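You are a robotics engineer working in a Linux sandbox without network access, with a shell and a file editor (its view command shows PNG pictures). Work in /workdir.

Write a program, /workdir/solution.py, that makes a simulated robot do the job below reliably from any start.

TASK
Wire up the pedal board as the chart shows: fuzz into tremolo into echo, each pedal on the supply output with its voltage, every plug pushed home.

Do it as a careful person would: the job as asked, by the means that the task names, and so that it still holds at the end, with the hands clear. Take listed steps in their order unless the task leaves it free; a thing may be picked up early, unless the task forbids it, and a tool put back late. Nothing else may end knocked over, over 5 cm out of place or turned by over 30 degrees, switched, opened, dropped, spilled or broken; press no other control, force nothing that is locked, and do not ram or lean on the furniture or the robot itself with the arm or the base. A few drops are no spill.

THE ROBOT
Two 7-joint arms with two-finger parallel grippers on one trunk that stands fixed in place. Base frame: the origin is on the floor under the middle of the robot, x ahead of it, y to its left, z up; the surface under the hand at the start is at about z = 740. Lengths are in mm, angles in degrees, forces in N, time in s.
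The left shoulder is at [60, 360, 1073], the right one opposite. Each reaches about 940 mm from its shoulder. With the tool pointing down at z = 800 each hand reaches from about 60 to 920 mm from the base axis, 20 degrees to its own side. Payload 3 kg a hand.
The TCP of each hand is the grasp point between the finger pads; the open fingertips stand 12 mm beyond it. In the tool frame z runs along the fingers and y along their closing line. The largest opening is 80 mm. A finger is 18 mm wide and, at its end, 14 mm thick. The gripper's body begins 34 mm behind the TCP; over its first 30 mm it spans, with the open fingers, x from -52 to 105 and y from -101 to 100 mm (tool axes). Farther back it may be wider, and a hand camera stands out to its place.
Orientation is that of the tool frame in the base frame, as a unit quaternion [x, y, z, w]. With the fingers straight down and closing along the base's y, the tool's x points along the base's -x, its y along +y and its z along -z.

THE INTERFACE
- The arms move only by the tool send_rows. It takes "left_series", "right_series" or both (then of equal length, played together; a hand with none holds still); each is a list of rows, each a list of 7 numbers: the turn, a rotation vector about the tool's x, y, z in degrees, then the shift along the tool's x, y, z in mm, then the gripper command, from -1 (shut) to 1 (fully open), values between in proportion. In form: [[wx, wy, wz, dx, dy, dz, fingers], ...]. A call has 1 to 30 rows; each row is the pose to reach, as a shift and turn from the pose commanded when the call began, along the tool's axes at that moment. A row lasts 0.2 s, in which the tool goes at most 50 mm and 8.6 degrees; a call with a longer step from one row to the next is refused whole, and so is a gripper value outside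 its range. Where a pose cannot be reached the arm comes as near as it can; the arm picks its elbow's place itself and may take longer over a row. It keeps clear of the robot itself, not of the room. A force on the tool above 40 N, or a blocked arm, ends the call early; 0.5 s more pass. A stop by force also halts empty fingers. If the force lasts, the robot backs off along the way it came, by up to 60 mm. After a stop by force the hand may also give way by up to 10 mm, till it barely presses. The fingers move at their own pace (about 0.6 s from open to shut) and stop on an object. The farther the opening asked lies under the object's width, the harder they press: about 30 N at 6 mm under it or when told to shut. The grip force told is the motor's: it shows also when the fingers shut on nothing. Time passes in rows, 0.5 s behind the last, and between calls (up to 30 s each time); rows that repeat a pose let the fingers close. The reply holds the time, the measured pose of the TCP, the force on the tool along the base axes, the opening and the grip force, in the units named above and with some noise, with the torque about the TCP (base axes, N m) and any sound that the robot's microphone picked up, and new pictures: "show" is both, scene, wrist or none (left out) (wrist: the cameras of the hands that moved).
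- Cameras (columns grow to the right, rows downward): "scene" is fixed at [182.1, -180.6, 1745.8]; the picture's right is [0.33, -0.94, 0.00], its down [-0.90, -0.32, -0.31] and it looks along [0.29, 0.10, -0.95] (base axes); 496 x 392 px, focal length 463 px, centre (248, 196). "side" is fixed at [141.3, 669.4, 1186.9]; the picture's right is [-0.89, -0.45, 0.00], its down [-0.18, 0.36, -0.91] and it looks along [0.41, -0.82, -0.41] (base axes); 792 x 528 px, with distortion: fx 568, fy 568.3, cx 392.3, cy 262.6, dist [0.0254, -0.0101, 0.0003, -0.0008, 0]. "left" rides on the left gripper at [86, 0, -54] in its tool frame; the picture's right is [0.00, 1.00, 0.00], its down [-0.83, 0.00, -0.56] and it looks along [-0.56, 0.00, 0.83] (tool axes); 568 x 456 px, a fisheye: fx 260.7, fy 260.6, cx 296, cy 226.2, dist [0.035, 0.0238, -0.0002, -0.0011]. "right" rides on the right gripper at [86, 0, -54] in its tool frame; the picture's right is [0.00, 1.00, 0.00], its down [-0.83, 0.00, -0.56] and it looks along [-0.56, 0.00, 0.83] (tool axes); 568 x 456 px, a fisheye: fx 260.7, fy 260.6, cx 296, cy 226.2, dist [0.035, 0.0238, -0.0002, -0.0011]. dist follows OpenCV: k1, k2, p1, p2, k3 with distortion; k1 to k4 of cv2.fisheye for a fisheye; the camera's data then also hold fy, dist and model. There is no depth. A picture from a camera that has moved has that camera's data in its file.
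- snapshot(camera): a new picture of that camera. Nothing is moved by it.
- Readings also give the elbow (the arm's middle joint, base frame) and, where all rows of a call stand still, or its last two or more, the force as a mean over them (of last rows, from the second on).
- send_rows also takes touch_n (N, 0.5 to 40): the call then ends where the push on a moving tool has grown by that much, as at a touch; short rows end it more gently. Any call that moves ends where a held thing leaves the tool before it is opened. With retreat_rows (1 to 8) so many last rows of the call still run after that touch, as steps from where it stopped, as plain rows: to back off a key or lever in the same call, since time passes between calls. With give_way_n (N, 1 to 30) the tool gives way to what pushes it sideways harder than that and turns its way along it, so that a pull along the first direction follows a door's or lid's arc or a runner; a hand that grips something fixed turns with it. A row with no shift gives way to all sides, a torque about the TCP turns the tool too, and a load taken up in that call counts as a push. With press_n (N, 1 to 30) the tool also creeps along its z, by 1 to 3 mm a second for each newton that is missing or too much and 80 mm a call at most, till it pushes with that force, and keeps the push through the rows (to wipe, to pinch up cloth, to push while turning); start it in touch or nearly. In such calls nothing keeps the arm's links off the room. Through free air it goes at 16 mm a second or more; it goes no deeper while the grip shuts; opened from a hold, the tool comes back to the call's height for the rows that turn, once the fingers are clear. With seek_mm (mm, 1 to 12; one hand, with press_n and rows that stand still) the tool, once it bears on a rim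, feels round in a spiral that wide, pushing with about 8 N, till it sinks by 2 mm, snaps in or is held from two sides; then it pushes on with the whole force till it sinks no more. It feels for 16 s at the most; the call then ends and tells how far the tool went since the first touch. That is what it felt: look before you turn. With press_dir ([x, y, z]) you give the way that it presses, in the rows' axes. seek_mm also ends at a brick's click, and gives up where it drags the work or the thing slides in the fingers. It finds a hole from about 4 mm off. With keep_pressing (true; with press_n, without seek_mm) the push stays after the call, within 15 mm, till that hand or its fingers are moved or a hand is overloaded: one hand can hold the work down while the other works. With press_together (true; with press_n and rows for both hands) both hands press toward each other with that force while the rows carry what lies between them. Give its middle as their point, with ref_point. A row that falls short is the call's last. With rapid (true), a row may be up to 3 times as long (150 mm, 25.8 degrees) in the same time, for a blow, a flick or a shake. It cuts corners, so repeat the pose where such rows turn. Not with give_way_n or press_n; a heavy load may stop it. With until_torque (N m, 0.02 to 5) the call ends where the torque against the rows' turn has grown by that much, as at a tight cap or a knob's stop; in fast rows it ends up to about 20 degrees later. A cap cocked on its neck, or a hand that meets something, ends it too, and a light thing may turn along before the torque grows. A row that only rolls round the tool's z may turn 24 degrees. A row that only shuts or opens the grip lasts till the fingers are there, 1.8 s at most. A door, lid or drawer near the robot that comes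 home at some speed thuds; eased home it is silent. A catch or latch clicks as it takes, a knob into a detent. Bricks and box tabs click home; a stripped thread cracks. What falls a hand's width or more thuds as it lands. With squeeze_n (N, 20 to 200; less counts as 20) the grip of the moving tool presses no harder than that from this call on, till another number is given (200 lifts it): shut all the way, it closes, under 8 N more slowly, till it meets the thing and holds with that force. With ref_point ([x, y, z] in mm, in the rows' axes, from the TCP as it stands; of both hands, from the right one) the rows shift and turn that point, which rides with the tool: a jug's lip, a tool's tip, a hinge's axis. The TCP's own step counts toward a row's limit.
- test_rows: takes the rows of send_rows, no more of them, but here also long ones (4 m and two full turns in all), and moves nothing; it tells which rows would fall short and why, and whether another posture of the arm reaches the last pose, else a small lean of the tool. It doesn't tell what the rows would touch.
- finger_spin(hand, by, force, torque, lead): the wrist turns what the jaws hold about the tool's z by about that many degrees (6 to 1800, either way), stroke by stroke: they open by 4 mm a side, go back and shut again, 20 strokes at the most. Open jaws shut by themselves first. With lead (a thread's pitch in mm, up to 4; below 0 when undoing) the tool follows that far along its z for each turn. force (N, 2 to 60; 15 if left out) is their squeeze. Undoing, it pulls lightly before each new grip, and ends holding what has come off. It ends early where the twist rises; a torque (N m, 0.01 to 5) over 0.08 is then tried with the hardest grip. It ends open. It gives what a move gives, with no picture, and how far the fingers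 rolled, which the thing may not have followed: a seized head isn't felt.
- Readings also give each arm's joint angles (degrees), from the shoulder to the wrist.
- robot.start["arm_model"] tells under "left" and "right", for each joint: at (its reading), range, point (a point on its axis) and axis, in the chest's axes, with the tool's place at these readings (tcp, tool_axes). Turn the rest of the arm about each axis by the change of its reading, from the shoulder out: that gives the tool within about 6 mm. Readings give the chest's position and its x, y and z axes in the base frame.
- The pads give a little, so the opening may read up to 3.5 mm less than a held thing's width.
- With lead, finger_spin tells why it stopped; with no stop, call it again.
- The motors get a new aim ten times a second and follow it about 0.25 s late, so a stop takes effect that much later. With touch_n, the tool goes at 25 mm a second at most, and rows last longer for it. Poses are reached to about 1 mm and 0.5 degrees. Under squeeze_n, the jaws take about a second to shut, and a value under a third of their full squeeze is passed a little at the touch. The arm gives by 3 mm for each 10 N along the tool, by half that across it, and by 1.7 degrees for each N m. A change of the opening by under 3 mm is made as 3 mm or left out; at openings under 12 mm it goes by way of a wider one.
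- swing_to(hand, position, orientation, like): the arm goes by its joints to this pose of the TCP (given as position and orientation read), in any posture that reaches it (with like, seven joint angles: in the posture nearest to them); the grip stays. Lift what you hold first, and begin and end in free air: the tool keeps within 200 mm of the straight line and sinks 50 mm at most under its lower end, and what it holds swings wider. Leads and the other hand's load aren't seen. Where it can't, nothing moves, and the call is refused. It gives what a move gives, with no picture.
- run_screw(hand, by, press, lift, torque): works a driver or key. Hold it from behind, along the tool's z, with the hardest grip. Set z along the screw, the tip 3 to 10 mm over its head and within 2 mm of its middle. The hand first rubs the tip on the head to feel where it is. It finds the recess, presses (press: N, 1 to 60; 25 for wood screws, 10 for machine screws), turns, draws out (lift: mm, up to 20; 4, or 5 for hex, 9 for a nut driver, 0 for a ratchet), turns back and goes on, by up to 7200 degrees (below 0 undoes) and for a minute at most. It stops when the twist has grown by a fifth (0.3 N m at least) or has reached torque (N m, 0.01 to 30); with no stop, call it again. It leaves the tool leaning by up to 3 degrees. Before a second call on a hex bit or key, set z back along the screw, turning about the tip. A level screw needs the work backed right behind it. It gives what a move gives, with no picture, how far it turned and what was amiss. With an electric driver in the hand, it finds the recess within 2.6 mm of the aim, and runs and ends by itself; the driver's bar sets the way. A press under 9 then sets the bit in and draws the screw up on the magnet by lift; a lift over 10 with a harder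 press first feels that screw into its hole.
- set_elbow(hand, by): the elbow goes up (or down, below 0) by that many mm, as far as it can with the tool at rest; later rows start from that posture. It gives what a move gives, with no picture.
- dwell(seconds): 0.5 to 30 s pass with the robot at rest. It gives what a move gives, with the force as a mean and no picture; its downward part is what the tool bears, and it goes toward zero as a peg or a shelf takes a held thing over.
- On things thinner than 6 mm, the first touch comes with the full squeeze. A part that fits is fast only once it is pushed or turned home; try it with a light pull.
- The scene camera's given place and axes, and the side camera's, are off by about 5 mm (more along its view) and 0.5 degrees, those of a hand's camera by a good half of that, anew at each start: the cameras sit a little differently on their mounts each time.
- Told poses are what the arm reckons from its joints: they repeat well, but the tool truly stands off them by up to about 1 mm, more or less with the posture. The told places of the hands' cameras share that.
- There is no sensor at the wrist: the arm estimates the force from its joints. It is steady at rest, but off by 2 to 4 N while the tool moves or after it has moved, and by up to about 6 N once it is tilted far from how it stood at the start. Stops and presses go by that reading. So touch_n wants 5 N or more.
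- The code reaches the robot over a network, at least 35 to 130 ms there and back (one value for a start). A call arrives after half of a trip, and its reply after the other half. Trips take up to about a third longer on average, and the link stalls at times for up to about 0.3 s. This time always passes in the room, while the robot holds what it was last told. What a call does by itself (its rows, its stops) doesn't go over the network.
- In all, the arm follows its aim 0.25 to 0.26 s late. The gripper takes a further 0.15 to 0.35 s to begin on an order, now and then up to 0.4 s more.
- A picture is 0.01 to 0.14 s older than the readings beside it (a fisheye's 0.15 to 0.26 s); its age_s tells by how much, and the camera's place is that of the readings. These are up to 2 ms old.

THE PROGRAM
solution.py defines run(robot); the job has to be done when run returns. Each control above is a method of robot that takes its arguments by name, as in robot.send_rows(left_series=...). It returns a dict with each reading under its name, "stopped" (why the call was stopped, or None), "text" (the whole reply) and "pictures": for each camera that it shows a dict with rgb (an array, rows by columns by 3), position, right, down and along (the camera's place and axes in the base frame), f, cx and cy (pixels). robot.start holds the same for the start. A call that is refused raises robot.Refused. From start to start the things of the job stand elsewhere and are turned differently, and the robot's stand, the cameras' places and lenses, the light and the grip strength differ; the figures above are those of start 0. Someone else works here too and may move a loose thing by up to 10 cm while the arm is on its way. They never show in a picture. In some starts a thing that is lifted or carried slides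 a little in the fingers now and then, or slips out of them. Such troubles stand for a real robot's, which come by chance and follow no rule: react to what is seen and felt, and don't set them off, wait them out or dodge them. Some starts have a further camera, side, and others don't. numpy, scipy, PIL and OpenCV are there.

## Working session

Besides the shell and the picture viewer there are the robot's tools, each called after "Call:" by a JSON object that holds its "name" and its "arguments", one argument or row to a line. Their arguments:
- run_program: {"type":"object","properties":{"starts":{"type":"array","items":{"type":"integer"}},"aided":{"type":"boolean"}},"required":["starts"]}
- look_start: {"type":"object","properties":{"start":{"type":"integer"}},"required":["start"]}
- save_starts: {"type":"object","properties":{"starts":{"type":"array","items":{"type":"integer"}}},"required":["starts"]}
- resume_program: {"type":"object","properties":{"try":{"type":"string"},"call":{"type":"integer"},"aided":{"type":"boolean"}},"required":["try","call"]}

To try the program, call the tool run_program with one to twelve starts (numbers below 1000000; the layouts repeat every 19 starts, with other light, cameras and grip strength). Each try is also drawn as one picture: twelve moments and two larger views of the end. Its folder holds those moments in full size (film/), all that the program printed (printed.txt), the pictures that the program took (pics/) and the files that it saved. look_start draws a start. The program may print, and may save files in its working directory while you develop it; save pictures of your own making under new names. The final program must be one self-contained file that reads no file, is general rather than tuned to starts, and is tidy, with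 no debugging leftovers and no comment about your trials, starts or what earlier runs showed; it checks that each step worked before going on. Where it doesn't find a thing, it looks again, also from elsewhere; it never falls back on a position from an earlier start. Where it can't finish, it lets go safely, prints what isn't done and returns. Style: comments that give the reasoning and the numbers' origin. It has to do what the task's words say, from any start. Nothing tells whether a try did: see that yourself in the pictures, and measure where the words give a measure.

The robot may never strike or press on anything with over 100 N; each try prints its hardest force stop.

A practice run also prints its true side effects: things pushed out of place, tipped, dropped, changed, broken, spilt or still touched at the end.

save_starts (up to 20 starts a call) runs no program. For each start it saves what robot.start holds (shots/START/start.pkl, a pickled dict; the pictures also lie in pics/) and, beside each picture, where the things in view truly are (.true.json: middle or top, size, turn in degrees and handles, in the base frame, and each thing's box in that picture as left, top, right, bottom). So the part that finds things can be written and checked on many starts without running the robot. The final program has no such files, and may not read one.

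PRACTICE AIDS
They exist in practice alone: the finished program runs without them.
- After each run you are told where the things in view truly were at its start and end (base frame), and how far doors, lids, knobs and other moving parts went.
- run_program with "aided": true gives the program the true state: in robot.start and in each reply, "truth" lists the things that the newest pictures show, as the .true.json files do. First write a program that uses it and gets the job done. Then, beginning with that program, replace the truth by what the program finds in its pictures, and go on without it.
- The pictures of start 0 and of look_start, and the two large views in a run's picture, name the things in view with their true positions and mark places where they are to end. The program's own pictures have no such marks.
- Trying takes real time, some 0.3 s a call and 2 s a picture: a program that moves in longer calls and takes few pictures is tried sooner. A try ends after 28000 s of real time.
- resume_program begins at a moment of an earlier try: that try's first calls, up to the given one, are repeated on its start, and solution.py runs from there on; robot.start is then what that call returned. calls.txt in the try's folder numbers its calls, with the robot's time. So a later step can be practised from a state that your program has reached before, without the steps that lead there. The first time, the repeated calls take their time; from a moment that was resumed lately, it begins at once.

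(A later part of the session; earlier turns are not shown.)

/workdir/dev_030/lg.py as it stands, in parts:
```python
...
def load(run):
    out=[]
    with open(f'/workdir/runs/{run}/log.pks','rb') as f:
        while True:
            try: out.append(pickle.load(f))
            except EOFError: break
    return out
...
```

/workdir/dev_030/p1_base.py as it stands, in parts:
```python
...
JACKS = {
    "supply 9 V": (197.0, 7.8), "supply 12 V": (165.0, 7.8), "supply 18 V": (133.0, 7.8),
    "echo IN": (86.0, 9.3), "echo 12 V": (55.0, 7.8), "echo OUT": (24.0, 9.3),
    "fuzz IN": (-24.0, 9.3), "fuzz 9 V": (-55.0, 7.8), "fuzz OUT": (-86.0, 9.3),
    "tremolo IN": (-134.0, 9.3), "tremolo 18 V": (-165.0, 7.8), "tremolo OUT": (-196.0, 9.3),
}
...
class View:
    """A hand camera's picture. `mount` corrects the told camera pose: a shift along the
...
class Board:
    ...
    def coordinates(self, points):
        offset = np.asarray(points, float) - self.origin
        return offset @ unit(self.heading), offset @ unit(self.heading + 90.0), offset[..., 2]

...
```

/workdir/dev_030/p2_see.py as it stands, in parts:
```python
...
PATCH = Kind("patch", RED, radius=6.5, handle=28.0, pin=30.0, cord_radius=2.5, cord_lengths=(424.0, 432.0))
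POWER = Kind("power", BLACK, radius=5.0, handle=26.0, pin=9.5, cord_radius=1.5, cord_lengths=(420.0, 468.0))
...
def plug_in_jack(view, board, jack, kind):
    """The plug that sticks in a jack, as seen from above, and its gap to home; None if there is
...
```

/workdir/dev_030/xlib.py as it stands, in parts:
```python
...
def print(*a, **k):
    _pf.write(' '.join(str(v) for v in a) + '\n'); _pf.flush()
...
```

Call:
{"name": "run_program", "arguments": {
  "starts": [1000,1001,1002,1003,1004,1005,1006,1007,1008,1009,1010,1011]
}}

```text
start 1000: the program ran to its end; ended at 1105 s after 361 calls; force stops 0; side effects: none; picture: runs/032_start1000/film.png
truly, at the start (base frame, mm): red patch lead middle [384.0, -222.0, 745.0]; red patch plug middle [362.0, -86.0, 746.0], turned -180.0 degrees; red patch plug middle [409.0, -83.0, 746.0], turned 174.0 degrees; red patch lead middle [318.0, -31.0, 744.0]; red patch plug middle [324.0, 108.0, 746.0], turned 168.0 degrees; red patch plug middle [364.0, 99.0, 747.0], turned 165.0 degrees; black power lead middle [433.0, -540.0, 742.0]; black power plug middle [300.0, -580.0, 745.0], turned -83.0 degrees; black power plug middle [295.0, -540.0, 745.0], turned -83.0 degrees; black power lead middle [412.0, -442.0, 742.0]; black power plug middle [298.0, -502.0, 745.0], turned -73.0 degrees; black power plug middle [286.0, -464.0, 745.0], turned -73.0 degrees; black power lead middle [418.0, -120.0, 743.0]; black power plug middle [424.0, 19.0, 745.0], turned 168.0 degrees; black power plug middle [463.0, 10.0, 745.0], turned 167.0 degrees; pedal board middle [577.0, -78.0, 780.0], turned -85.0 degrees
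truly, at the end (base frame, mm): red patch lead middle [411.0, -143.0, 768.0]; red patch plug middle [527.0, -274.0, 780.0], turned 95.0 degrees; red patch plug middle [501.0, 7.0, 780.0], turned 96.0 degrees; red patch lead middle [385.0, -185.0, 765.0]; red patch plug middle [517.0, -164.0, 780.0], turned 95.0 degrees; red patch plug middle [522.0, -212.0, 780.0], turned 95.0 degrees; black power lead middle [392.0, -24.0, 768.0]; black power plug middle [481.0, 116.0, 780.0], turned 98.0 degrees; black power plug middle [504.0, -135.0, 780.0], turned 97.0 degrees; black power lead middle [413.0, -97.0, 771.0]; black power plug middle [514.0, -244.0, 780.0], turned 94.0 degrees; black power plug middle [487.0, 53.0, 780.0], turned 96.0 degrees; black power lead middle [371.0, 4.0, 753.0]; black power plug middle [494.0, -25.0, 780.0], turned -83.0 degrees; black power plug middle [484.0, 85.0, 780.0], turned 94.0 degrees
All five leads are plugged in and home.

start 1001: the program ran to its end; ended at 962 s after 305 calls; force stops 0; side effects: none; picture: runs/032_start1001/film.png
truly, at the start (base frame, mm): red patch lead middle [486.0, -4.0, 744.0]; red patch plug middle [425.0, 119.0, 746.0], turned -163.0 degrees; red patch plug middle [462.0, 134.0, 746.0], turned -157.0 degrees; red patch lead middle [353.0, -97.0, 744.0]; red patch plug middle [333.0, 41.0, 746.0], turned 178.0 degrees; red patch plug middle [375.0, 40.0, 747.0], turned 175.0 degrees; black power lead middle [611.0, -524.0, 743.0]; black power plug middle [477.0, -504.0, 745.0], turned -101.0 degrees; black power plug middle [485.0, -465.0, 745.0], turned -101.0 degrees; black power lead middle [499.0, -454.0, 742.0]; black power plug middle [370.0, -462.0, 745.0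], turned -97.0 degrees; black power plug middle [375.0, -423.0, 745.0], turned -97.0 degrees; black power lead middle [453.0, -120.0, 744.0]; black power plug middle [443.0, 20.0, 751.0], turned -17.0 degrees; black power plug middle [433.0, -3.0, 746.0], turned 24.0 degrees; pedal board middle [613.0, -107.0, 780.0], turned -94.0 degrees
truly, at the end (base frame, mm): red patch lead middle [466.0, -147.0, 755.0]; red patch plug middle [540.0, -184.0, 780.0], turned -93.0 degrees; red patch plug middle [537.0, -231.0, 780.0], turned 86.0 degrees; red patch lead middle [428.0, -145.0, 763.0]; red patch plug middle [552.0, -12.0, 780.0], turned 86.0 degrees; red patch plug middle [533.0, -293.0, 780.0], turned 86.0 degrees; black power lead middle [455.0, -41.0, 761.0]; black power plug middle [549.0, 100.0, 780.0], turned -95.0 degrees; black power plug middle [532.0, -152.0, 780.0], turned 85.0 degrees; black power lead middle [431.0, 17.0, 761.0]; black power plug middle [539.0, -42.0, 780.0], turned 89.0 degrees; black power plug middle [547.0, 68.0, 780.0], turned 87.0 degrees; black power lead middle [465.0, -142.0, 758.0]; black power plug middle [525.0, -262.0, 780.0], turned 87.0 degrees; black power plug middle [544.0, 36.0, 780.0], turned 85.0 degrees
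All five leads are plugged in and home.

start 1002: the program ran to its end; ended at 1395 s after 456 calls; force stops 0; side effects: none; picture: runs/032_start1002/film.png
truly, at the start (base frame, mm): red patch lead middle [570.0, 122.0, 745.0]; red patch plug middle [546.0, 258.0, 746.0], turned -176.0 degrees; red patch plug middle [585.0, 259.0, 746.0], turned -180.0 degrees; red patch lead middle [381.0, 45.0, 744.0]; red patch plug middle [403.0, 182.0, 746.0], turned 162.0 degrees; red patch plug middle [441.0, 169.0, 747.0], turned 159.0 degrees; black power lead middle [650.0, -318.0, 743.0]; black power plug middle [541.0, -402.0, 748.0], turned -89.0 degrees; black power plug middle [524.0, -370.0, 746.0], turned -44.0 degrees; black power lead middle [503.0, -372.0, 743.0]; black power plug middle [375.0, -352.0, 745.0], turned -107.0 degrees; black power plug middle [387.0, -314.0, 745.0], turned -108.0 degrees; black power lead middle [615.0, 42.0, 744.0]; black power plug middle [515.0, 139.0, 745.0], turned -137.0 degrees; black power plug middle [569.0, 175.0, 745.0], turned -160.0 degrees; pedal board middle [714.0, 57.0, 780.0], turned -88.0 degrees
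truly, at the end (base frame, mm): red patch lead middle [550.0, -5.0, 754.0]; red patch plug middle [651.0, -74.0, 780.0], turned 90.0 degrees; red patch plug middle [649.0, -26.0, 780.0], turned 92.0 degrees; red patch lead middle [534.0, 1.0, 763.0]; red patch plug middle [644.0, 146.0, 780.0], turned 92.0 degrees; red patch plug middle [653.0, -136.0, 780.0], turned 91.0 degrees; black power lead middle [525.0, 124.0, 762.0]; black power plug middle [630.0, 257.0, 780.0], turned 92.0 degrees; black power plug middle [638.0, 5.0, 780.0], turned 91.0 degrees; black power lead middle [527.0, 149.0, 770.0]; black power plug middle [631.0, 225.0, 780.0], turned 91.0 degrees; black power plug middle [635.0, 115.0, 780.0], turned 93.0 degrees; black power lead middle [577.0, 8.0, 763.0]; black power plug middle [632.0, 193.0, 780.0], turned 93.0 degrees; black power plug middle [642.0, -105.0, 780.0], turned 92.0 degrees
All five leads are plugged in and home.

start 1003: the program ran to its end; ended at 1739 s after 529 calls; force stops 0; side effects: none; picture: runs/032_start1003/film.png
truly, at the start (base frame, mm): red patch lead middle [510.0, 5.0, 745.0]; red patch plug middle [481.0, 138.0, 746.0], turned -177.0 degrees; red patch plug middle [505.0, 143.0, 746.0], turned -174.0 degrees; red patch lead middle [525.0, 109.0, 744.0]; red patch plug middle [474.0, 239.0, 746.0], turned -168.0 degrees; red patch plug middle [514.0, 247.0, 746.0], turned -168.0 degrees; black power lead middle [629.0, -377.0, 742.0]; black power plug middle [496.0, -414.0, 745.0], turned -85.0 degrees; black power plug middle [492.0, -374.0, 745.0], turned -85.0 degrees; black power lead middle [586.0, -291.0, 742.0]; black power plug middle [464.0, -333.0, 745.0],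 turned -82.0 degrees; black power plug middle [458.0, -293.0, 745.0], turned -82.0 degrees; black power lead middle [599.0, 32.0, 742.0]; black power plug middle [564.0, 168.0, 745.0], turned -178.0 degrees; black power plug middle [604.0, 169.0, 745.0], turned -178.0 degrees; pedal board middle [716.0, 4.0, 780.0], turned -93.0 degrees
truly, at the end (base frame, mm): red patch lead middle [558.0, -25.0, 762.0]; red patch plug middle [641.0, -184.0, 780.0], turned -93.0 degrees; red patch plug middle [654.0, 98.0, 780.0], turned 88.0 degrees; red patch lead middle [533.0, -149.0, 762.0]; red patch plug middle [644.0, -74.0, 780.0], turned -93.0 degrees; red patch plug middle [643.0, -122.0, 780.0], turned 87.0 degrees; black power lead middle [541.0, 75.0, 760.0]; black power plug middle [648.0, 177.0, 780.0], turned -92.0 degrees; black power plug middle [642.0, 68.0, 780.0], turned 87.0 degrees; black power lead middle [574.0, 62.0, 753.0]; black power plug middle [649.0, 209.0, 780.0], turned -93.0 degrees; black power plug middle [637.0, -42.0, 780.0], turned 83.0 degrees; black power lead middle [568.0, -16.0, 767.0]; black power plug middle [632.0, -152.0, 780.0], turned 87.0 degrees; black power plug middle [646.0, 145.0, 780.0], turned -92.0 degrees
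All five leads are plugged in and home.

start 1004: the program ran to its end; ended at 1153 s after 374 calls; force stops 0; side effects: none; picture: runs/032_start1004/film.png
truly, at the start (base frame, mm): red patch lead middle [473.0, 146.0, 745.0]; red patch plug middle [447.0, 283.0, 746.0], turned -180.0 degrees; red patch plug middle [488.0, 283.0, 746.0], turned -180.0 degrees; red patch lead middle [419.0, 107.0, 746.0]; red patch plug middle [362.0, 233.0, 746.0], turned -165.0 degrees; red patch plug middle [402.0, 243.0, 746.0], turned -166.0 degrees; black power lead middle [560.0, -269.0, 742.0]; black power plug middle [469.0, -374.0, 745.0], turned -53.0 degrees; black power plug middle [445.0, -342.0, 745.0], turned -53.0 degrees; black power lead middle [447.0, -207.0, 742.0]; black power plug middle [341.0, -281.0, 745.0], turned -67.0 degrees; black power plug middle [325.0, -244.0, 745.0], turned -67.0 degrees; black power lead middle [494.0, 21.0, 743.0]; black power plug middle [472.0, 157.0, 745.0], turned 178.0 degrees; black power plug middle [512.0, 156.0, 745.0], turned 178.0 degrees; pedal board middle [635.0, 87.0, 780.0], turned -95.0 degrees
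truly, at the end (base frame, mm): red patch lead middle [481.0, -1.0, 760.0]; red patch plug middle [561.0, -35.0, 780.0], turned 84.0 degrees; red patch plug middle [566.0, 13.0, 780.0], turned 84.0 degrees; red patch lead middle [460.0, 43.0, 770.0]; red patch plug middle [584.0, 184.0, 780.0], turned -96.0 degrees; red patch plug middle [554.0, -96.0, 780.0], turned 84.0 degrees; black power lead middle [448.0, 185.0, 765.0]; black power plug middle [582.0, 263.0, 780.0], turned -96.0 degrees; black power plug middle [570.0, 154.0, 780.0], turned 85.0 degrees; black power lead middle [493.0, 180.0, 766.0]; black power plug middle [585.0, 295.0, 780.0], turned -96.0 degrees; black power plug middle [559.0, 45.0, 780.0], turned 84.0 degrees; black power lead middle [484.0, 66.0, 770.0]; black power plug middle [547.0, -65.0, 780.0], turned -97.0 degrees; black power plug middle [579.0, 232.0, 780.0], turned 84.0 degrees
All five leads are plugged in and home.

start 1005: the program ran to its end; ended at 1090 s after 349 calls; force stops 0; side effects: none; picture: runs/032_start1005/film.png
truly, at the start (base frame, mm): red patch lead middle [516.0, -119.0, 744.0]; red patch plug middle [478.0, 8.0, 746.0], turned -175.0 degrees; red patch plug middle [491.0, 19.0, 747.0], turned -169.0 degrees; red patch lead middle [423.0, 21.0, 744.0]; red patch plug middle [439.0, 158.0, 746.0], turned 168.0 degrees; red patch plug middle [478.0, 149.0, 746.0], turned 168.0 degrees; black power lead middle [512.0, -458.0, 742.0]; black power plug middle [373.0, -466.0, 745.0], turned -99.0 degrees; black power plug middle [379.0, -427.0, 745.0], turned -99.0 degrees; black power lead middle [611.0, -358.0, 742.0]; black power plug middle [486.0, -390.0, 745.0],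 turned -87.0 degrees; black power plug middle [484.0, -350.0, 745.0], turned -87.0 degrees; black power lead middle [625.0, -83.0, 742.0]; black power plug middle [539.0, 25.0, 745.0], turned -149.0 degrees; black power plug middle [573.0, 45.0, 745.0], turned -149.0 degrees; pedal board middle [698.0, -59.0, 780.0], turned -94.0 degrees
truly, at the end (base frame, mm): red patch lead middle [552.0, -97.0, 768.0]; red patch plug middle [638.0, 37.0, 780.0], turned 85.0 degrees; red patch plug middle [616.0, -244.0, 780.0], turned 86.0 degrees; red patch lead middle [488.0, -146.0, 758.0]; red patch plug middle [625.0, -135.0, 780.0], turned 82.0 degrees; red patch plug middle [620.0, -182.0, 780.0], turned 83.0 degrees; black power lead middle [510.0, 40.0, 762.0]; black power plug middle [634.0, 116.0, 780.0], turned 91.0 degrees; black power plug middle [625.0, 6.0, 780.0], turned 87.0 degrees; black power lead middle [546.0, 29.0, 755.0]; black power plug middle [636.0, 148.0, 780.0], turned 87.0 degrees; black power plug middle [617.0, -103.0, 780.0], turned 85.0 degrees; black power lead middle [558.0, -77.0, 762.0]; black power plug middle [631.0, 84.0, 780.0], turned -93.0 degrees; black power plug middle [609.0, -213.0, 780.0], turned 86.0 degrees
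All five leads are plugged in and home.

start 1006: the program ran to its end; ended at 927 s after 305 calls; force stops 0; side effects: none; picture: runs/032_start1006/film.png
truly, at the start (base frame, mm): red patch lead middle [372.0, 24.0, 746.0]; red patch plug middle [351.0, 160.0, 746.0], turned -179.0 degrees; red patch plug middle [391.0, 160.0, 746.0], turned 180.0 degrees; red patch lead middle [273.0, -16.0, 744.0]; red patch plug middle [261.0, 122.0, 746.0], turned 175.0 degrees; red patch plug middle [303.0, 119.0, 747.0], turned 171.0 degrees; black power lead middle [421.0, -449.0, 742.0]; black power plug middle [284.0, -433.0, 745.0], turned -107.0 degrees; black power plug middle [296.0, -395.0, 745.0], turned -107.0 degrees; black power lead middle [416.0, -368.0, 742.0]; black power plug middle [287.0, -353.0, 745.0], turned -108.0 degrees; black power plug middle [300.0, -315.0, 745.0], turned -108.0 degrees; black power lead middle [374.0, -71.0, 742.0]; black power plug middle [371.0, 68.0, 745.0], turned 171.0 degrees; black power plug middle [410.0, 62.0, 745.0], turned 171.0 degrees; pedal board middle [568.0, 80.0, 780.0], turned -92.0 degrees
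truly, at the end (base frame, mm): red patch lead middle [374.0, -64.0, 769.0]; red patch plug middle [498.0, 2.0, 780.0], turned -92.0 degrees; red patch plug middle [496.0, -46.0, 780.0], turned 87.0 degrees; red patch lead middle [386.0, 36.0, 763.0]; red patch plug middle [505.0, 174.0, 780.0], turned 88.0 degrees; red patch plug middle [493.0, -108.0, 780.0], turned 87.0 degrees; black power lead middle [421.0, 134.0, 780.0]; black power plug middle [498.0, 253.0, 780.0], turned 88.0 degrees; black power plug middle [493.0, 143.0, 780.0], turned 88.0 degrees; black power lead middle [418.0, 132.0, 765.0]; black power plug middle [499.0, 285.0, 780.0], turned 88.0 degrees; black power plug middle [489.0, 33.0, 780.0], turned 84.0 degrees; black power lead middle [415.0, 72.0, 763.0]; black power plug middle [484.0, -76.0, 780.0], turned 89.0 degrees; black power plug middle [496.0, 221.0, 780.0], turned 87.0 degrees
All five leads are plugged in and home.

start 1007: the program ran to its end; ended at 1108 s after 346 calls; force stops 0; side effects: none; picture: runs/032_start1007/film.png
truly, at the start (base frame, mm): red patch lead middle [476.0, 98.0, 743.0]; red patch plug middle [442.0, 233.0, 746.0], turned -175.0 degrees; red patch plug middle [482.0, 237.0, 746.0], turned -175.0 degrees; red patch lead middle [364.0, 89.0, 744.0]; red patch plug middle [332.0, 224.0, 746.0], turned -176.0 degrees; red patch plug middle [373.0, 226.0, 747.0], turned 180.0 degrees; black power lead middle [540.0, -428.0, 742.0]; black power plug middle [402.0, -443.0, 745.0], turned -96.0 degrees; black power plug middle [406.0, -403.0, 745.0], turned -96.0 degrees; black power lead middle [462.0, -304.0, 742.0]; black power plug middle [347.0, -363.0, 745.0],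 turned -74.0 degrees; black power plug middle [336.0, -325.0, 745.0], turned -74.0 degrees; black power lead middle [481.0, -11.0, 744.0]; black power plug middle [459.0, 125.0, 745.0], turned 177.0 degrees; black power plug middle [508.0, 126.0, 745.0], turned 177.0 degrees; pedal board middle [612.0, -6.0, 780.0], turned -86.0 degrees
truly, at the end (base frame, mm): red patch lead middle [463.0, -54.0, 764.0]; red patch plug middle [559.0, -201.0, 780.0], turned 94.0 degrees; red patch plug middle [539.0, 80.0, 780.0], turned 92.0 degrees; red patch lead middle [419.0, -135.0, 760.0]; red patch plug middle [551.0, -91.0, 780.0], turned 94.0 degrees; red patch plug middle [554.0, -139.0, 780.0], turned 94.0 degrees; black power lead middle [408.0, 86.0, 763.0]; black power plug middle [523.0, 158.0, 780.0], turned 95.0 degrees; black power plug middle [531.0, 49.0, 780.0], turned 93.0 degrees; black power lead middle [444.0, 61.0, 763.0]; black power plug middle [521.0, 190.0, 780.0], turned -86.0 degrees; black power plug middle [539.0, -61.0, 780.0], turned 93.0 degrees; black power lead middle [424.0, -39.0, 759.0]; black power plug middle [525.0, 126.0, 780.0], turned 93.0 degrees; black power plug middle [546.0, -171.0, 780.0], turned -85.0 degrees
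All five leads are plugged in and home.

start 1008: the program ran to its end; ended at 1277 s after 413 calls; force stops 0; side effects: none; picture: runs/032_start1008/film.png
truly, at the start (base frame, mm): red patch lead middle [524.0, -144.0, 744.0]; red patch plug middle [500.0, -7.0, 746.0], turned -180.0 degrees; red patch plug middle [541.0, -7.0, 747.0], turned 176.0 degrees; red patch lead middle [428.0, -108.0, 744.0]; red patch plug middle [426.0, 30.0, 746.0], turned 171.0 degrees; red patch plug middle [468.0, 24.0, 747.0], turned 167.0 degrees; black power lead middle [632.0, -567.0, 743.0]; black power plug middle [496.0, -594.0, 745.0], turned -91.0 degrees; black power plug middle [497.0, -554.0, 745.0], turned -87.0 degrees; black power lead middle [568.0, -550.0, 743.0]; black power plug middle [448.0, -501.0, 745.0], turned -123.0 degrees; black power plug middle [470.0, -468.0, 745.0], turned -123.0 degrees; black power lead middle [647.0, -176.0, 742.0]; black power plug middle [577.0, -56.0, 745.0], turned -158.0 degrees; black power plug middle [614.0, -41.0, 745.0], turned -158.0 degrees; pedal board middle [733.0, -139.0, 780.0], turned -96.0 degrees
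truly, at the end (base frame, mm): red patch lead middle [535.0, -215.0, 771.0]; red patch plug middle [673.0, -207.0, 780.0], turned -100.0 degrees; red patch plug middle [664.0, -254.0, 780.0], turned 79.0 degrees; red patch lead middle [566.0, -156.0, 762.0]; red patch plug middle [704.0, -38.0, 780.0], turned 79.0 degrees; red patch plug middle [653.0, -315.0, 780.0], turned 79.0 degrees; black power lead middle [671.0, -18.0, 780.0]; black power plug middle [709.0, 42.0, 780.0], turned 79.0 degrees; black power plug middle [689.0, -66.0, 780.0], turned -99.0 degrees; black power lead middle [625.0, -51.0, 788.0]; black power plug middle [715.0, 74.0, 780.0], turned -99.0 degrees; black power plug middle [668.0, -174.0, 780.0], turned 76.0 degrees; black power lead middle [624.0, -135.0, 767.0]; black power plug middle [703.0, 10.0, 780.0], turned 78.0 degrees; black power plug middle [649.0, -282.0, 780.0], turned 78.0 degrees
All five leads are plugged in and home.

start 1009: the program ran to its end; ended at 1006 s after 318 calls; force stops 0; side effects: none; picture: runs/032_start1009/film.png
truly, at the start (base frame, mm): red patch lead middle [521.0, -94.0, 744.0]; red patch plug middle [498.0, 43.0, 746.0], turned -180.0 degrees; red patch plug middle [540.0, 43.0, 746.0], turned 180.0 degrees; red patch lead middle [392.0, -82.0, 738.0]; red patch plug middle [416.0, 51.0, 746.0], turned 167.0 degrees; red patch plug middle [456.0, 42.0, 746.0], turned 167.0 degrees; black power lead middle [723.0, -479.0, 742.0]; black power plug middle [592.0, -526.0, 745.0], turned -82.0 degrees; black power plug middle [587.0, -486.0, 745.0], turned -82.0 degrees; black power lead middle [615.0, -366.0, 742.0]; black power plug middle [505.0, -435.0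, 745.0], turned -69.0 degrees; black power plug middle [491.0, -397.0, 745.0], turned -69.0 degrees; black power lead middle [552.0, -112.0, 743.0]; black power plug middle [576.0, 25.0, 745.0], turned 159.0 degrees; black power plug middle [613.0, 11.0, 745.0], turned 159.0 degrees; pedal board middle [740.0, -92.0, 780.0], turned -82.0 degrees
truly, at the end (base frame, mm): red patch lead middle [574.0, -179.0, 765.0]; red patch plug middle [684.0, -182.0, 780.0], turned -82.0 degrees; red patch plug middle [691.0, -229.0, 780.0], turned 97.0 degrees; red patch lead middle [566.0, -164.0, 764.0]; red patch plug middle [660.0, -11.0, 780.0], turned 98.0 degrees; red patch plug middle [699.0, -290.0, 780.0], turned 96.0 degrees; black power lead middle [540.0, -44.0, 774.0]; black power plug middle [639.0, 66.0, 780.0], turned -85.0 degrees; black power plug middle [654.0, -43.0, 780.0], turned 98.0 degrees; black power lead middle [548.0, -57.0, 764.0]; black power plug middle [635.0, 97.0, 780.0], turned 97.0 degrees; black power plug middle [670.0, -152.0, 780.0], turned 97.0 degrees; black power lead middle [576.0, -122.0, 762.0]; black power plug middle [644.0, 34.0, 780.0], turned 99.0 degrees; black power plug middle [685.0, -261.0, 780.0], turned 98.0 degrees
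All five leads are plugged in and home.

start 1010: the program ran to its end; ended at 1284 s after 402 calls; force stops 0; side effects: none; picture: runs/032_start1010/film.png
truly, at the start (base frame, mm): red patch lead middle [474.0, -44.0, 744.0]; red patch plug middle [450.0, 93.0, 746.0], turned -180.0 degrees; red patch plug middle [492.0, 93.0, 747.0], turned 175.0 degrees; red patch lead middle [369.0, -125.0, 744.0]; red patch plug middle [369.0, 14.0, 746.0], turned 170.0 degrees; red patch plug middle [411.0, 7.0, 747.0], turned 166.0 degrees; black power lead middle [688.0, -446.0, 742.0]; black power plug middle [549.0, -457.0, 745.0], turned -98.0 degrees; black power plug middle [555.0, -419.0, 745.0], turned 83.0 degrees; black power lead middle [530.0, -380.0, 742.0]; black power plug middle [401.0, -396.0, 745.0], turned -96.0 degrees; black power plug middle [405.0, -357.0, 745.0], turned -96.0 degrees; black power lead middle [592.0, -13.0, 742.0]; black power plug middle [527.0, 109.0, 745.0], turned -160.0 degrees; black power plug middle [565.0, 123.0, 745.0], turned -160.0 degrees; pedal board middle [695.0, 23.0, 780.0], turned -95.0 degrees
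truly, at the end (base frame, mm): red patch lead middle [524.0, -15.0, 766.0]; red patch plug middle [637.0, 120.0, 780.0], turned 85.0 degrees; red patch plug middle [613.0, -161.0, 780.0], turned 85.0 degrees; red patch lead middle [489.0, -92.0, 757.0]; red patch plug middle [622.0, -52.0, 780.0], turned 85.0 degrees; red patch plug middle [618.0, -99.0, 780.0], turned 85.0 degrees; black power lead middle [530.0, 140.0, 765.0]; black power plug middle [615.0, -20.0, 780.0], turned 83.0 degrees; black power plug middle [636.0, 231.0, 780.0], turned -95.0 degrees; black power lead middle [513.0, 136.0, 761.0]; black power plug middle [633.0, 199.0, 780.0], turned -90.0 degrees; black power plug middle [624.0, 90.0, 780.0], turned 86.0 degrees; black power lead middle [554.0, 14.0, 772.0]; black power plug middle [605.0, -130.0, 780.0], turned -106.0 degrees; black power plug middle [630.0, 167.0, 780.0], turned 83.0 degrees
All five leads are plugged in and home.

start 1011: the program ran to its end; ended at 1103 s after 351 calls; force stops 0; side effects: none; picture: runs/032_start1011/film.png
truly, at the start (base frame, mm): red patch lead middle [405.0, -2.0, 745.0]; red patch plug middle [417.0, 137.0, 746.0], turned 166.0 degrees; red patch plug middle [458.0, 126.0, 747.0], turned 161.0 degrees; red patch lead middle [385.0, -146.0, 744.0]; red patch plug middle [322.0, -24.0, 746.0], turned -163.0 degrees; red patch plug middle [356.0, -11.0, 747.0], turned -161.0 degrees; black power lead middle [480.0, -555.0, 742.0]; black power plug middle [345.0, -524.0, 745.0], turned -115.0 degrees; black power plug middle [362.0, -488.0, 745.0], turned -115.0 degrees; black power lead middle [494.0, -401.0, 742.0]; black power plug middle [368.0, -432.0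, 745.0], turned -88.0 degrees; black power plug middle [367.0, -392.0, 745.0], turned -88.0 degrees; black power lead middle [535.0, -128.0, 747.0]; black power plug middle [471.0, -5.0, 745.0], turned -163.0 degrees; black power plug middle [510.0, 7.0, 745.0], turned -163.0 degrees; pedal board middle [632.0, -35.0, 780.0], turned -84.0 degrees
truly, at the end (base frame, mm): red patch lead middle [446.0, -171.0, 759.0]; red patch plug middle [574.0, -123.0, 780.0], turned 96.0 degrees; red patch plug middle [579.0, -171.0, 780.0], turned 96.0 degrees; red patch lead middle [458.0, -111.0, 761.0]; red patch plug middle [555.0, 48.0, 780.0], turned 96.0 degrees; red patch plug middle [586.0, -232.0, 780.0], turned 96.0 degrees; black power lead middle [427.0, 24.0, 761.0]; black power plug middle [537.0, 125.0, 780.0], turned -83.0 degrees; black power plug middle [548.0, 16.0, 780.0], turned 99.0 degrees; black power lead middle [453.0, 19.0, 760.0]; black power plug middle [533.0, 157.0, 780.0], turned -86.0 degrees; black power plug middle [560.0, -93.0, 780.0], turned 97.0 degrees; black power lead middle [484.0, -67.0, 764.0]; black power plug middle [572.0, -203.0, 780.0], turned 96.0 degrees; black power plug middle [540.0, 93.0, 780.0], turned 96.0 degrees
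All five leads are plugged in and home.
```

```bash
cd /workdir; cat dev/home.py; python3 dev/home.py <<'EOF'
1000: 527 -274 501 7 517 -164 522 -212 481 116 504 -135 514 -244 487 53 494 -25 484 85
1001: 540 -184 537 -231 552 -12 533 -293 549 100 532 -152 539 -42 547 68 525 -262 544 36
1002: 651 -74 649 -26 644 146 653 -136 630 257 638 5 631 225 635 115 632 193 642 -105
1003: 641 -184 654 98 644 -74 643 -122 648 177 642 68 649 209 637 -42 632 -152 646 145
1004: 561 -35 566 13 584 184 554 -96 582 263 570 154 585 295 559 45 547 -65 579 232
1005: 638 37 616 -244 625 -135 620 -182 634 116 625 6 636 148 617 -103 631 84 609 -213
1006: 498 2 496 -46 505 174 493 -108 498 253 493 143 499 285 489 33 484 -76 496 221
1007: 559 -201 539 80 551 -91 554 -139 523 158 531 49 521 190 539 -61 525 126 546 -171
1008: 673 -207 664 -254 704 -38 653 -315 709 42 689 -66 715 74 668 -174 703 10 649 -282
1009: 684 -182 691 -229 660 -11 699 -290 639 66 654 -43 635 97 670 -152 644 34 685 -261
1010: 637 120 613 -161 622 -52 618 -99 615 -20 636 231 633 199 624 90 605 -130 630 167
1011: 574 -123 579 -171 555 48 586 -232 537 125 548 16 533 157 560 -93 572 -203 540 93
EOF
```

```text
# usage: python3 home.py < lines "start: r x y r x y ... " ; depth residuals of the ten plugs and their jack assignment
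import sys,re,numpy as np
from scipy.optimize import least_squares
J={"s9":197,"s12":165,"s18":133,"eIN":86,"e12":55,"f9":-55,"fOUT":-86,"tIN":-134,"t18":-165,"tOUT":-196}
order=sorted(J,key=J.get)
for l in sys.stdin:
    if not l.strip(): continue
    name,rest=l.split(':'); v=np.array(rest.replace(',',' ').split(),float).reshape(10,2)   # 4 red then 6 black, in lead pairs
    rank=np.argsort(np.argsort(v[:,1])); names=[order[r] for r in rank]
    P=np.array([[-3.4 if i<4 else -13.8,J[n]] for i,n in enumerate(names)])
    def f(p): c,s=np.cos(p[2]),np.sin(p[2]); return ((v-p[:2])@np.array([[c,-s],[s,c]])-P).ravel()
    r=least_squares(f,[*v.mean(0),0]).fun.reshape(10,2)
    pairs={frozenset(names[i:i+2]) for i in range(0,10,2)}
    ok=pairs=={frozenset(p) for p in (("tIN","fOUT"),("tOUT","eIN"),("s9","f9"),("s12","e12"),("s18","t18"))}
    print(name,'wiring ok' if ok else ('WRONG',names),'depth off %.1f..%.1f'%(r[:,0].min(),r[:,0].max()),'side %.1f'%abs(r[:,1]).max())
1000 wiring ok depth off -0.5..0.5 side 0.5
1001 wiring ok depth off -0.5..0.4 side 0.6
1002 wiring ok depth off -0.5..0.4 side 0.3
1003 wiring ok depth off -1.6..0.7 side 0.6
1004 wiring ok depth off -0.3..0.4 side 0.5
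1005 wiring ok depth off -1.0..0.8 side 0.6
1006 wiring ok depth off -0.4..0.3 side 0.6
1007 wiring ok depth off -0.4..0.5 side 0.4
1008 wiring ok depth off -0.6..0.5 side 0.6
1009 wiring ok depth off -0.4..0.4 side 0.6
1010 wiring ok depth off -0.4..0.5 side 0.5
1011 wiring ok depth off -0.3..0.5 side 0.5
```

View /workdir/runs/032_start1010/film.png

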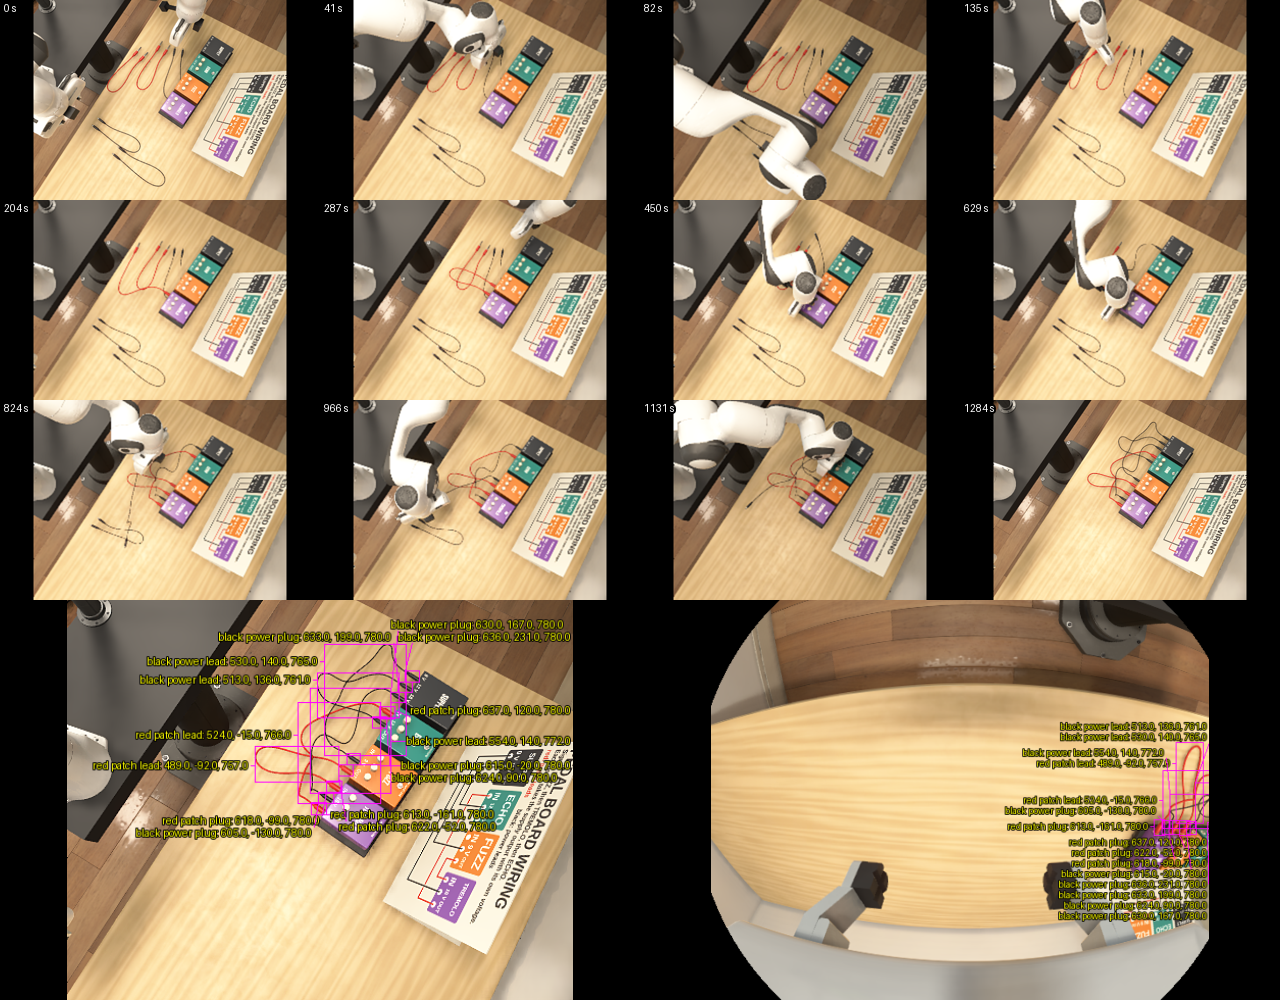

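```bash
cd /workdir; sed 's/^    print(name.*/    print(name,dict(zip(names,r[:,0].round(1).tolist())))/' dev/home.py > /tmp/h2.py; python3 /tmp/h2.py <<'EOF'
1003: 641 -184 654 98 644 -74 643 -122 648 177 642 68 649 209 637 -42 632 -152 646 145
1005: 638 37 616 -244 625 -135 620 -182 634 116 625 6 636 148 617 -103 631 84 609 -213
EOF
ls runs/032_start1003; ls runs/032_start1003/pics | tail -30 | tr '\n' ' '; tail -32 runs/032_start1003/calls.txt | cut -c1-170; grep -nE "snap|pop" runs/032_start1003/calls.txt | cut -c1-200
```

```text
1003 {'tOUT': 0.7, 'eIN': -0.0, 'fOUT': -1.6, 'tIN': -0.3, 's12': 0.5, 'e12': -0.2, 's9': -0.0, 'f9': 0.2, 't18': 0.6, 's18': 0.1}
1005 {'eIN': 0.0, 'tOUT': -0.2, 'fOUT': 0.3, 'tIN': -1.0, 's12': 0.3, 'e12': -0.2, 's9': -0.1, 'f9': 0.3, 's18': -0.2, 't18': 0.8}
calls.txt
film
film.png
pics
printed.txt
solution.py
554_right.json 554_right.png 556_right.json 556_right.png 565_right.json 565_right.png 575_right.json 575_right.png 576_right.json 576_right.png 577_right.json 577_right.png 578_right.json 578_right.png 579_right.json 579_right.png 580_right.json 580_right.png 581_right.json 581_right.png 582_right.json 582_right.png 585_left.json 585_left.png 586_left.json 586_left.png 587_left.json 587_left.png 588_left.json 588_left.png 498 1640.7 s send_rows
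499 1642.5 s send_rows
500 1644.2 s send_rows
501 1648.8 s send_rows
502 1666.3 s send_rows
503 1672.9 s send_rows
504 1678.1 s send_rows
505 1681.0 s send_rows
506 1683.8 s send_rows
507 1685.2 s send_rows
508 1689.1 s send_rows
509 1692.5 s send_rows
510 1695.9 s send_rows
511 1696.8 s send_rows
512 1699.2 s send_rows
513 1700.4 s send_rows
514 1702.4 s send_rows
515 1704.9 s send_rows
516 1706.3 s send_rows
517 1707.7 s send_rows
518 1709.3 s send_rows
519 1710.7 s send_rows
520 1712.1 s send_rows
521 1713.7 s send_rows
522 1714.9 s send_rows
523 1719.5 s send_rows
524 1723.9 s send_rows
525 1725.5 s send_rows
526 1726.9 s send_rows
527 1728.3 s send_rows
528 1735.7 s send_rows
529 1738.8 s send_rows
```

```bash
cd /workdir/runs/032_start1003/pics; python3 - <<'EOF'
import cv2,numpy as np
ims=[]
for n in ('577_right','579_right','580_right','581_right'):
    im=cv2.imread(n+'.png')[::-1,::-1]
    c=cv2.resize(im[150:330,150:400],None,fx=3,fy=3,interpolation=cv2.INTER_CUBIC); cv2.putText(c,n,(5,20),0,.7,(0,255,255),2); ims.append(c)
cv2.imwrite('/workdir/view/a.png',np.vstack([np.hstack(ims[:2]),np.hstack(ims[2:])]))
EOF
```

```text
(no output)
```

View /workdir/view/a.png

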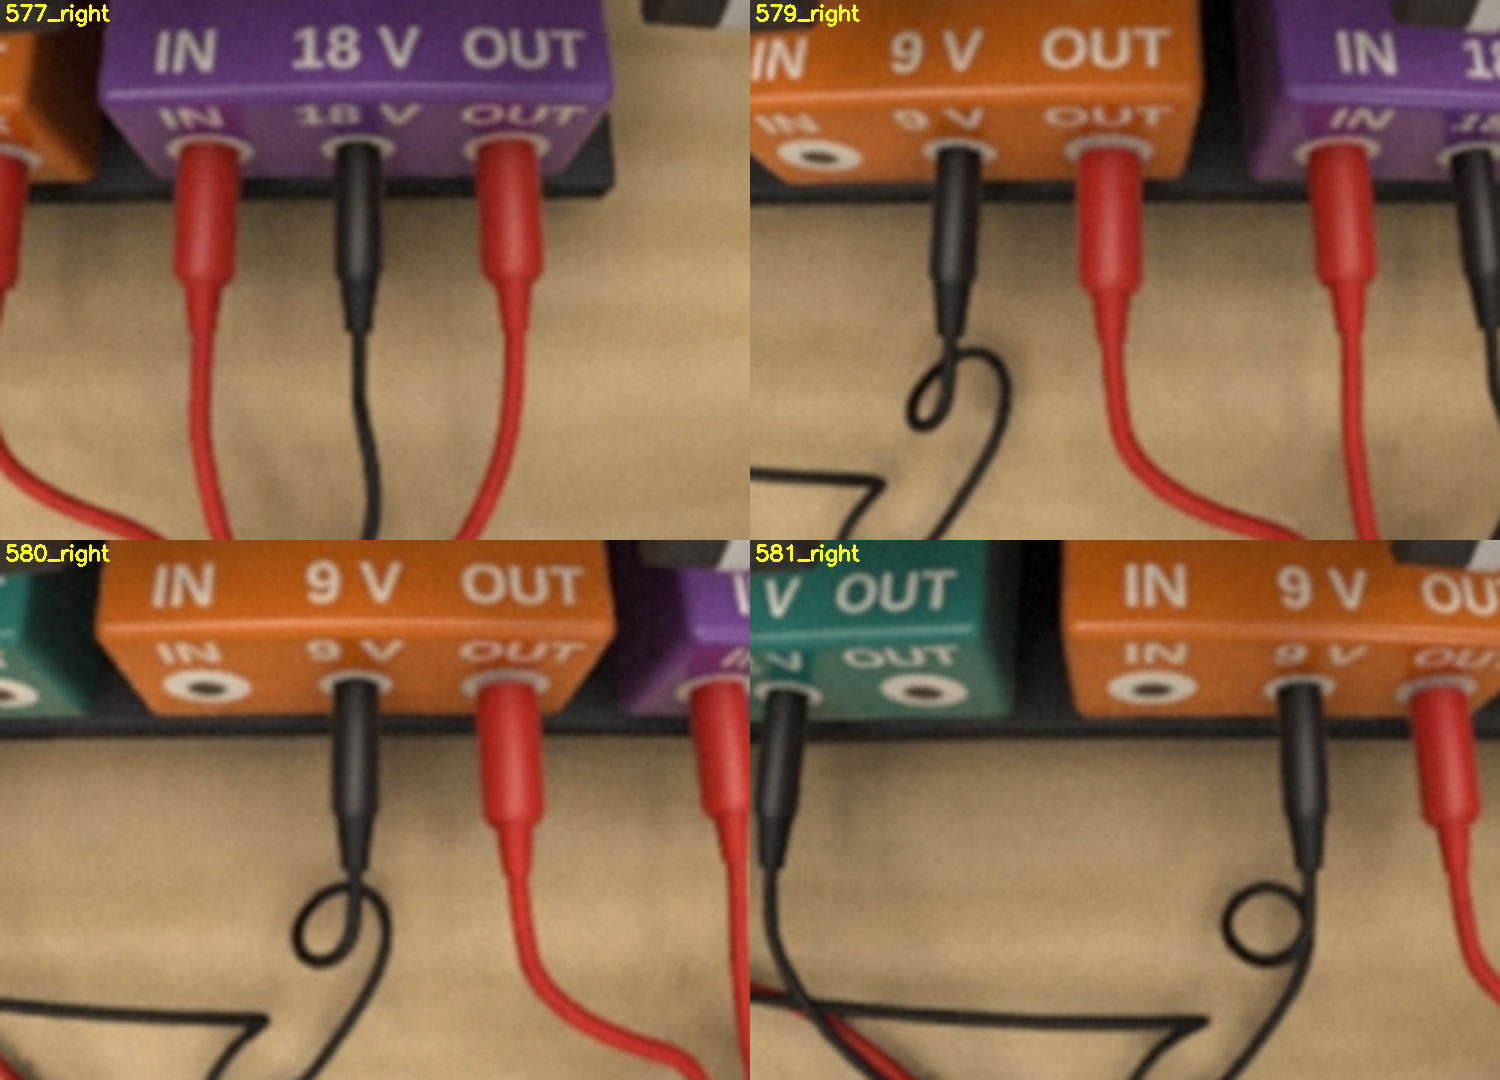

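```bash
cd /workdir/dev; cat > _t4.py <<'EOF'
import json,glob,sys,re,numpy as np,cv2
exec(open('p1_base.py').read()+open('p2_see.py').read())
from scipy.optimize import least_squares
D="""1000: 527 -274 501 7 517 -164 522 -212 481 116 504 -135 514 -244 487 53 494 -25 484 85
1001: 540 -184 537 -231 552 -12 533 -293 549 100 532 -152 539 -42 547 68 525 -262 544 36
1002: 651 -74 649 -26 644 146 653 -136 630 257 638 5 631 225 635 115 632 193 642 -105
1003: 641 -184 654 98 644 -74 643 -122 648 177 642 68 649 209 637 -42 632 -152 646 145
1004: 561 -35 566 13 584 184 554 -96 582 263 570 154 585 295 559 45 547 -65 579 232
1005: 638 37 616 -244 625 -135 620 -182 634 116 625 6 636 148 617 -103 631 84 609 -213
1006: 498 2 496 -46 505 174 493 -108 498 253 493 143 499 285 489 33 484 -76 496 221
1007: 559 -201 539 80 551 -91 554 -139 523 158 531 49 521 190 539 -61 525 126 546 -171
1008: 673 -207 664 -254 704 -38 653 -315 709 42 689 -66 715 74 668 -174 703 10 649 -282
1009: 684 -182 691 -229 660 -11 699 -290 639 66 654 -43 635 97 670 -152 644 34 685 -261
1010: 637 120 613 -161 622 -52 618 -99 615 -20 636 231 633 199 624 90 605 -130 630 167
1011: 574 -123 579 -171 555 48 586 -232 537 125 548 16 533 157 560 -93 572 -203 540 93"""
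order=sorted([j for j in JACKS if j not in('echo OUT','fuzz IN')],key=lambda j:JACKS[j][0])
def picture(f):
    p=json.load(open(f)); p=p.get('camera',p); p['rgb']=cv2.imread(f[:-4]+'png')[...,::-1].copy(); return p
out={}
for l in D.split('\n'):
    s,rest=l.split(':'); v=np.array(rest.split(),float).reshape(10,2)
    names=[order[r] for r in np.argsort(np.argsort(v[:,1]))]
    P=np.array([[-3.4 if i<4 else -13.8,JACKS[n][0]] for i,n in enumerate(names)])
    def f(p): c,s_=np.cos(p[2]),np.sin(p[2]); return ((v-p[:2])@np.array([[c,-s_],[s_,c]])-P).ravel()
    r=least_squares(f,[*v.mean(0),0],loss='soft_l1',f_scale=.4); res=dict(zip(names,r.fun.reshape(10,2)[:,0]))
    board=Board(np.r_[r.x[:2],740.],np.degrees(r.x[2]))
    fs=sorted(glob.glob(f'/workdir/runs/032_start{s}/pics/*t.json'),key=lambda f:int(f.split('/')[-1].split('_')[0]))[-22:]
    got={}
    for fn in fs:
        p=picture(fn); a,b,h=board.coordinates(p['position'])
        if abs(a+57)>12 or abs(h-190)>12: continue
        j=min(order,key=lambda j:abs(JACKS[j][0]-b))
        if abs(JACKS[j][0]-b)>5: continue
        g=plug_in_jack(View(p,np.zeros(6)),board,j,POWER if 'V' in j else PATCH)
        got[j]=(g and g[1],fn)
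    print(s,' '.join('%s%s/%.1f'%('' if 'V' in j else 'R', ('%.1f'%got[j][0] if got[j][0] is not None else 'x') if j in got else '-',-res[j]) for j in order))
    out[s]=(board.origin,board.heading,got,res)
import pickle; pickle.dump(out,open('/tmp/gaps.pk','wb'))
EOF
python3 _t4.py; python3 - <<'EOF'
import re,glob,numpy as np
for kind in ('V','IN|OUT'):
    g=[float(m.group(2)) for f in glob.glob('/workdir/runs/02[239]_*/out.txt')+glob.glob('/workdir/runs/03[01]_*/out.txt') for m in re.finditer(r'INSPECT (\w+ (?:\d+ V|IN|OUT)) ([-\d.]+)',open(f).read()) if re.search(kind,m.group(1))]
    h,e=np.histogram(g,np.arange(-1.625,3.2,.25)); print(kind,len(g),dict(zip((e[:-1]+.125).tolist(),h.tolist())))
EOF
```

```text
1000 R0.8/0.2 2.0/-0.0 R0.0/-0.5 R0.8/0.1 1.0/0.0 0.2/-0.0 R0.0/0.5 0.0/-0.2 0.5/-0.1 0.2/0.1
1001 R1.2/-0.0 2.0/-0.4 R1.2/0.1 R0.0/0.3 1.2/-0.0 1.0/0.3 R0.0/-0.2 0.8/0.6 1.2/-0.3 0.8/-0.1
1002 R-/0.0 3.5/-0.4 R1.5/0.0 R2.2/0.5 0.2/0.1 -1.2/-0.4 R-0.8/-0.0 -1.0/0.1 -0.8/0.0 -0.8/0.0
1003 R0.0/-0.5 1.0/-0.4 R-0.5/0.5 R0.8/1.8 -2.5/-0.1 0.2/0.2 R1.5/0.1 2.2/-0.1 2.2/-0.5 2.8/0.0
1004 R1.5/0.3 3.2/0.1 R2.2/-0.2 R1.8/-0.1 2.5/-0.2 1.8/0.4 R1.8/-0.0 1.8/-0.4 1.8/-0.1 1.5/0.3
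1005 R0.2/0.3 1.5/-0.7 R1.0/1.1 R0.0/-0.3 1.0/-0.2 0.8/0.2 R0.2/-0.0 1.2/0.2 0.8/-0.4 1.0/0.1
1006 R-0.5/0.3 1.5/0.2 R1.2/-0.2 R-0.5/-0.2 -1.0/-0.3 -1.2/0.2 R0.8/-0.1 1.0/0.4 1.0/-0.3 1.5/0.1
1007 R-0.2/-0.2 0.2/0.2 R0.5/0.4 R-0.2/0.0 0.2/-0.5 0.2/-0.2 R1.0/0.0 0.2/0.3 0.2/0.1 0.0/-0.2
1008 R-/-0.1 -/-0.5 Rx/0.2 R3.8/0.0 x/0.6 -/-0.2 R7.8/0.6 -/-0.1 -/-0.1 -/-0.1
1009 R-0.8/0.3 -0.2/-0.2 R-0.8/-0.2 R-1.0/0.2 -0.8/-0.4 -0.5/0.3 R-1.2/0.4 -0.2/-0.4 1.0/0.1 1.2/-0.2
1010 R1.2/-0.1 2.0/0.1 R0.8/0.2 R0.8/0.2 2.0/-0.5 1.2/-0.2 R-0.5/-0.2 0.0/0.4 0.0/0.1 -0.2/-0.1
1011 R-1.0/-0.3 0.2/0.1 R-0.8/0.1 R-1.0/-0.1 0.2/0.1 -0.5/0.3 R-0.5/0.3 -0.2/-0.1 0.0/-0.5 0.0/-0.0
V 384 {-1.5: 2, -1.25: 2, -1.0: 5, -0.75: 4, -0.5: 9, -0.25: 29, 0.0: 53, 0.25: 50, 0.5: 36, 0.75: 24, 1.0: 25, 1.25: 20, 1.5: 19, 1.75: 15, 2.0: 8, 2.25: 8, 2.5: 10, 2.75: 6, 3.0: 8}
IN|OUT 239 {-1.5: 0, -1.25: 2, -1.0: 12, -0.75: 9, -0.5: 27, -0.25: 24, 0.0: 30, 0.25: 23, 0.5: 9, 0.75: 14, 1.0: 9, 1.25: 9, 1.5: 2, 1.75: 4, 2.0: 3, 2.25: 4, 2.5: 1, 2.75: 1, 3.0: 1}
```

```bash
cd /workdir; for b in $(ls runs | cut -c1-3 | sort -u); do n=$(cat runs/${b}_*/out.txt 2>/dev/null | grep -c 'INSPECT.*\['); m=$(cat runs/${b}_*/out.txt 2>/dev/null | grep -c 'INSPECT'); echo -n "$b:$n/$m "; done; echo; cat runs/0*/out.txt | grep 'INSPECT.*\[' | tail -12; grep -n "INSPECT" runs/029_start123/out.txt | cut -c1-70 | tail -22
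```

```text
002:0/0 003:0/0 004:0/0 005:0/0 006:0/0 007:0/0 008:0/0 009:0/0 010:0/0 011:0/0 012:53/53 013:0/0 014:0/0 015:6/6 016:0/0 017:4/4 018:77/77 019:52/52 020:12/12 021:119/119 022:0/139 023:0/188 024:0/0 025:2/2 026:1/1 027:1/1 028:0/6 029:0/263 030:0/67 031:0/48 032:0/0 
    INSPECT tremolo IN -2.0 0.80 [0.9 0.6 0.5]
    INSPECT fuzz OUT -0.2 0.91 [ 0.5 -0.2  0.5]
    INSPECT fuzz 9 V 0.8 0.85 [0.9 0.  0.5]
    INSPECT echo 12 V 0.5 0.94 [ 0.7 -0.5  0.5]
    INSPECT echo IN 0.0 0.89 [1.3 0.6 0.5]
    INSPECT supply 18 V 0.2 0.93 [ 1.3 -0.1  0.5]
    INSPECT supply 12 V 1.2 0.89 [1.3 0.  0.5]
    INSPECT supply 9 V 0.5 0.89 [1.3 0.1 0.5]
    INSPECT supply 18 V 2.5 0.93 [7.2 0.2 1.5]
    INSPECT supply 18 V 4.5 0.87 [7.2 0.2 1.5]
    INSPECT echo 12 V 0.5 0.92 [-1.4  1.   0.1]
    INSPECT supply 18 V 0.0 0.95 [-1.1  0.6  0.8]
155:    INSPECT tremolo OUT 1.8 0.85 
156:    INSPECT tremolo OUT 0.0 0.92 
157:    INSPECT tremolo 18 V 0.8 0.86 
158:    INSPECT tremolo IN 1.0 0.90 
159:    INSPECT fuzz OUT -0.8 0.89 
160:    INSPECT fuzz 9 V 0.2 0.95 
161:    INSPECT echo 12 V 0.2 0.95 
162:    INSPECT echo IN 2.8 0.89 
163:    INSPECT echo IN 1.2 0.93 
164:    INSPECT supply 18 V 0.2 0.96 
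165:    INSPECT supply 12 V 0.2 0.96 
166:    INSPECT supply 9 V 0.0 0.96 
167:    INSPECT echo IN 2.2 0.90 
168:    INSPECT echo IN 1.0 0.94 
171:    INSPECT echo IN 1.5 0.87 
172:    INSPECT echo IN 0.0 0.92 
```

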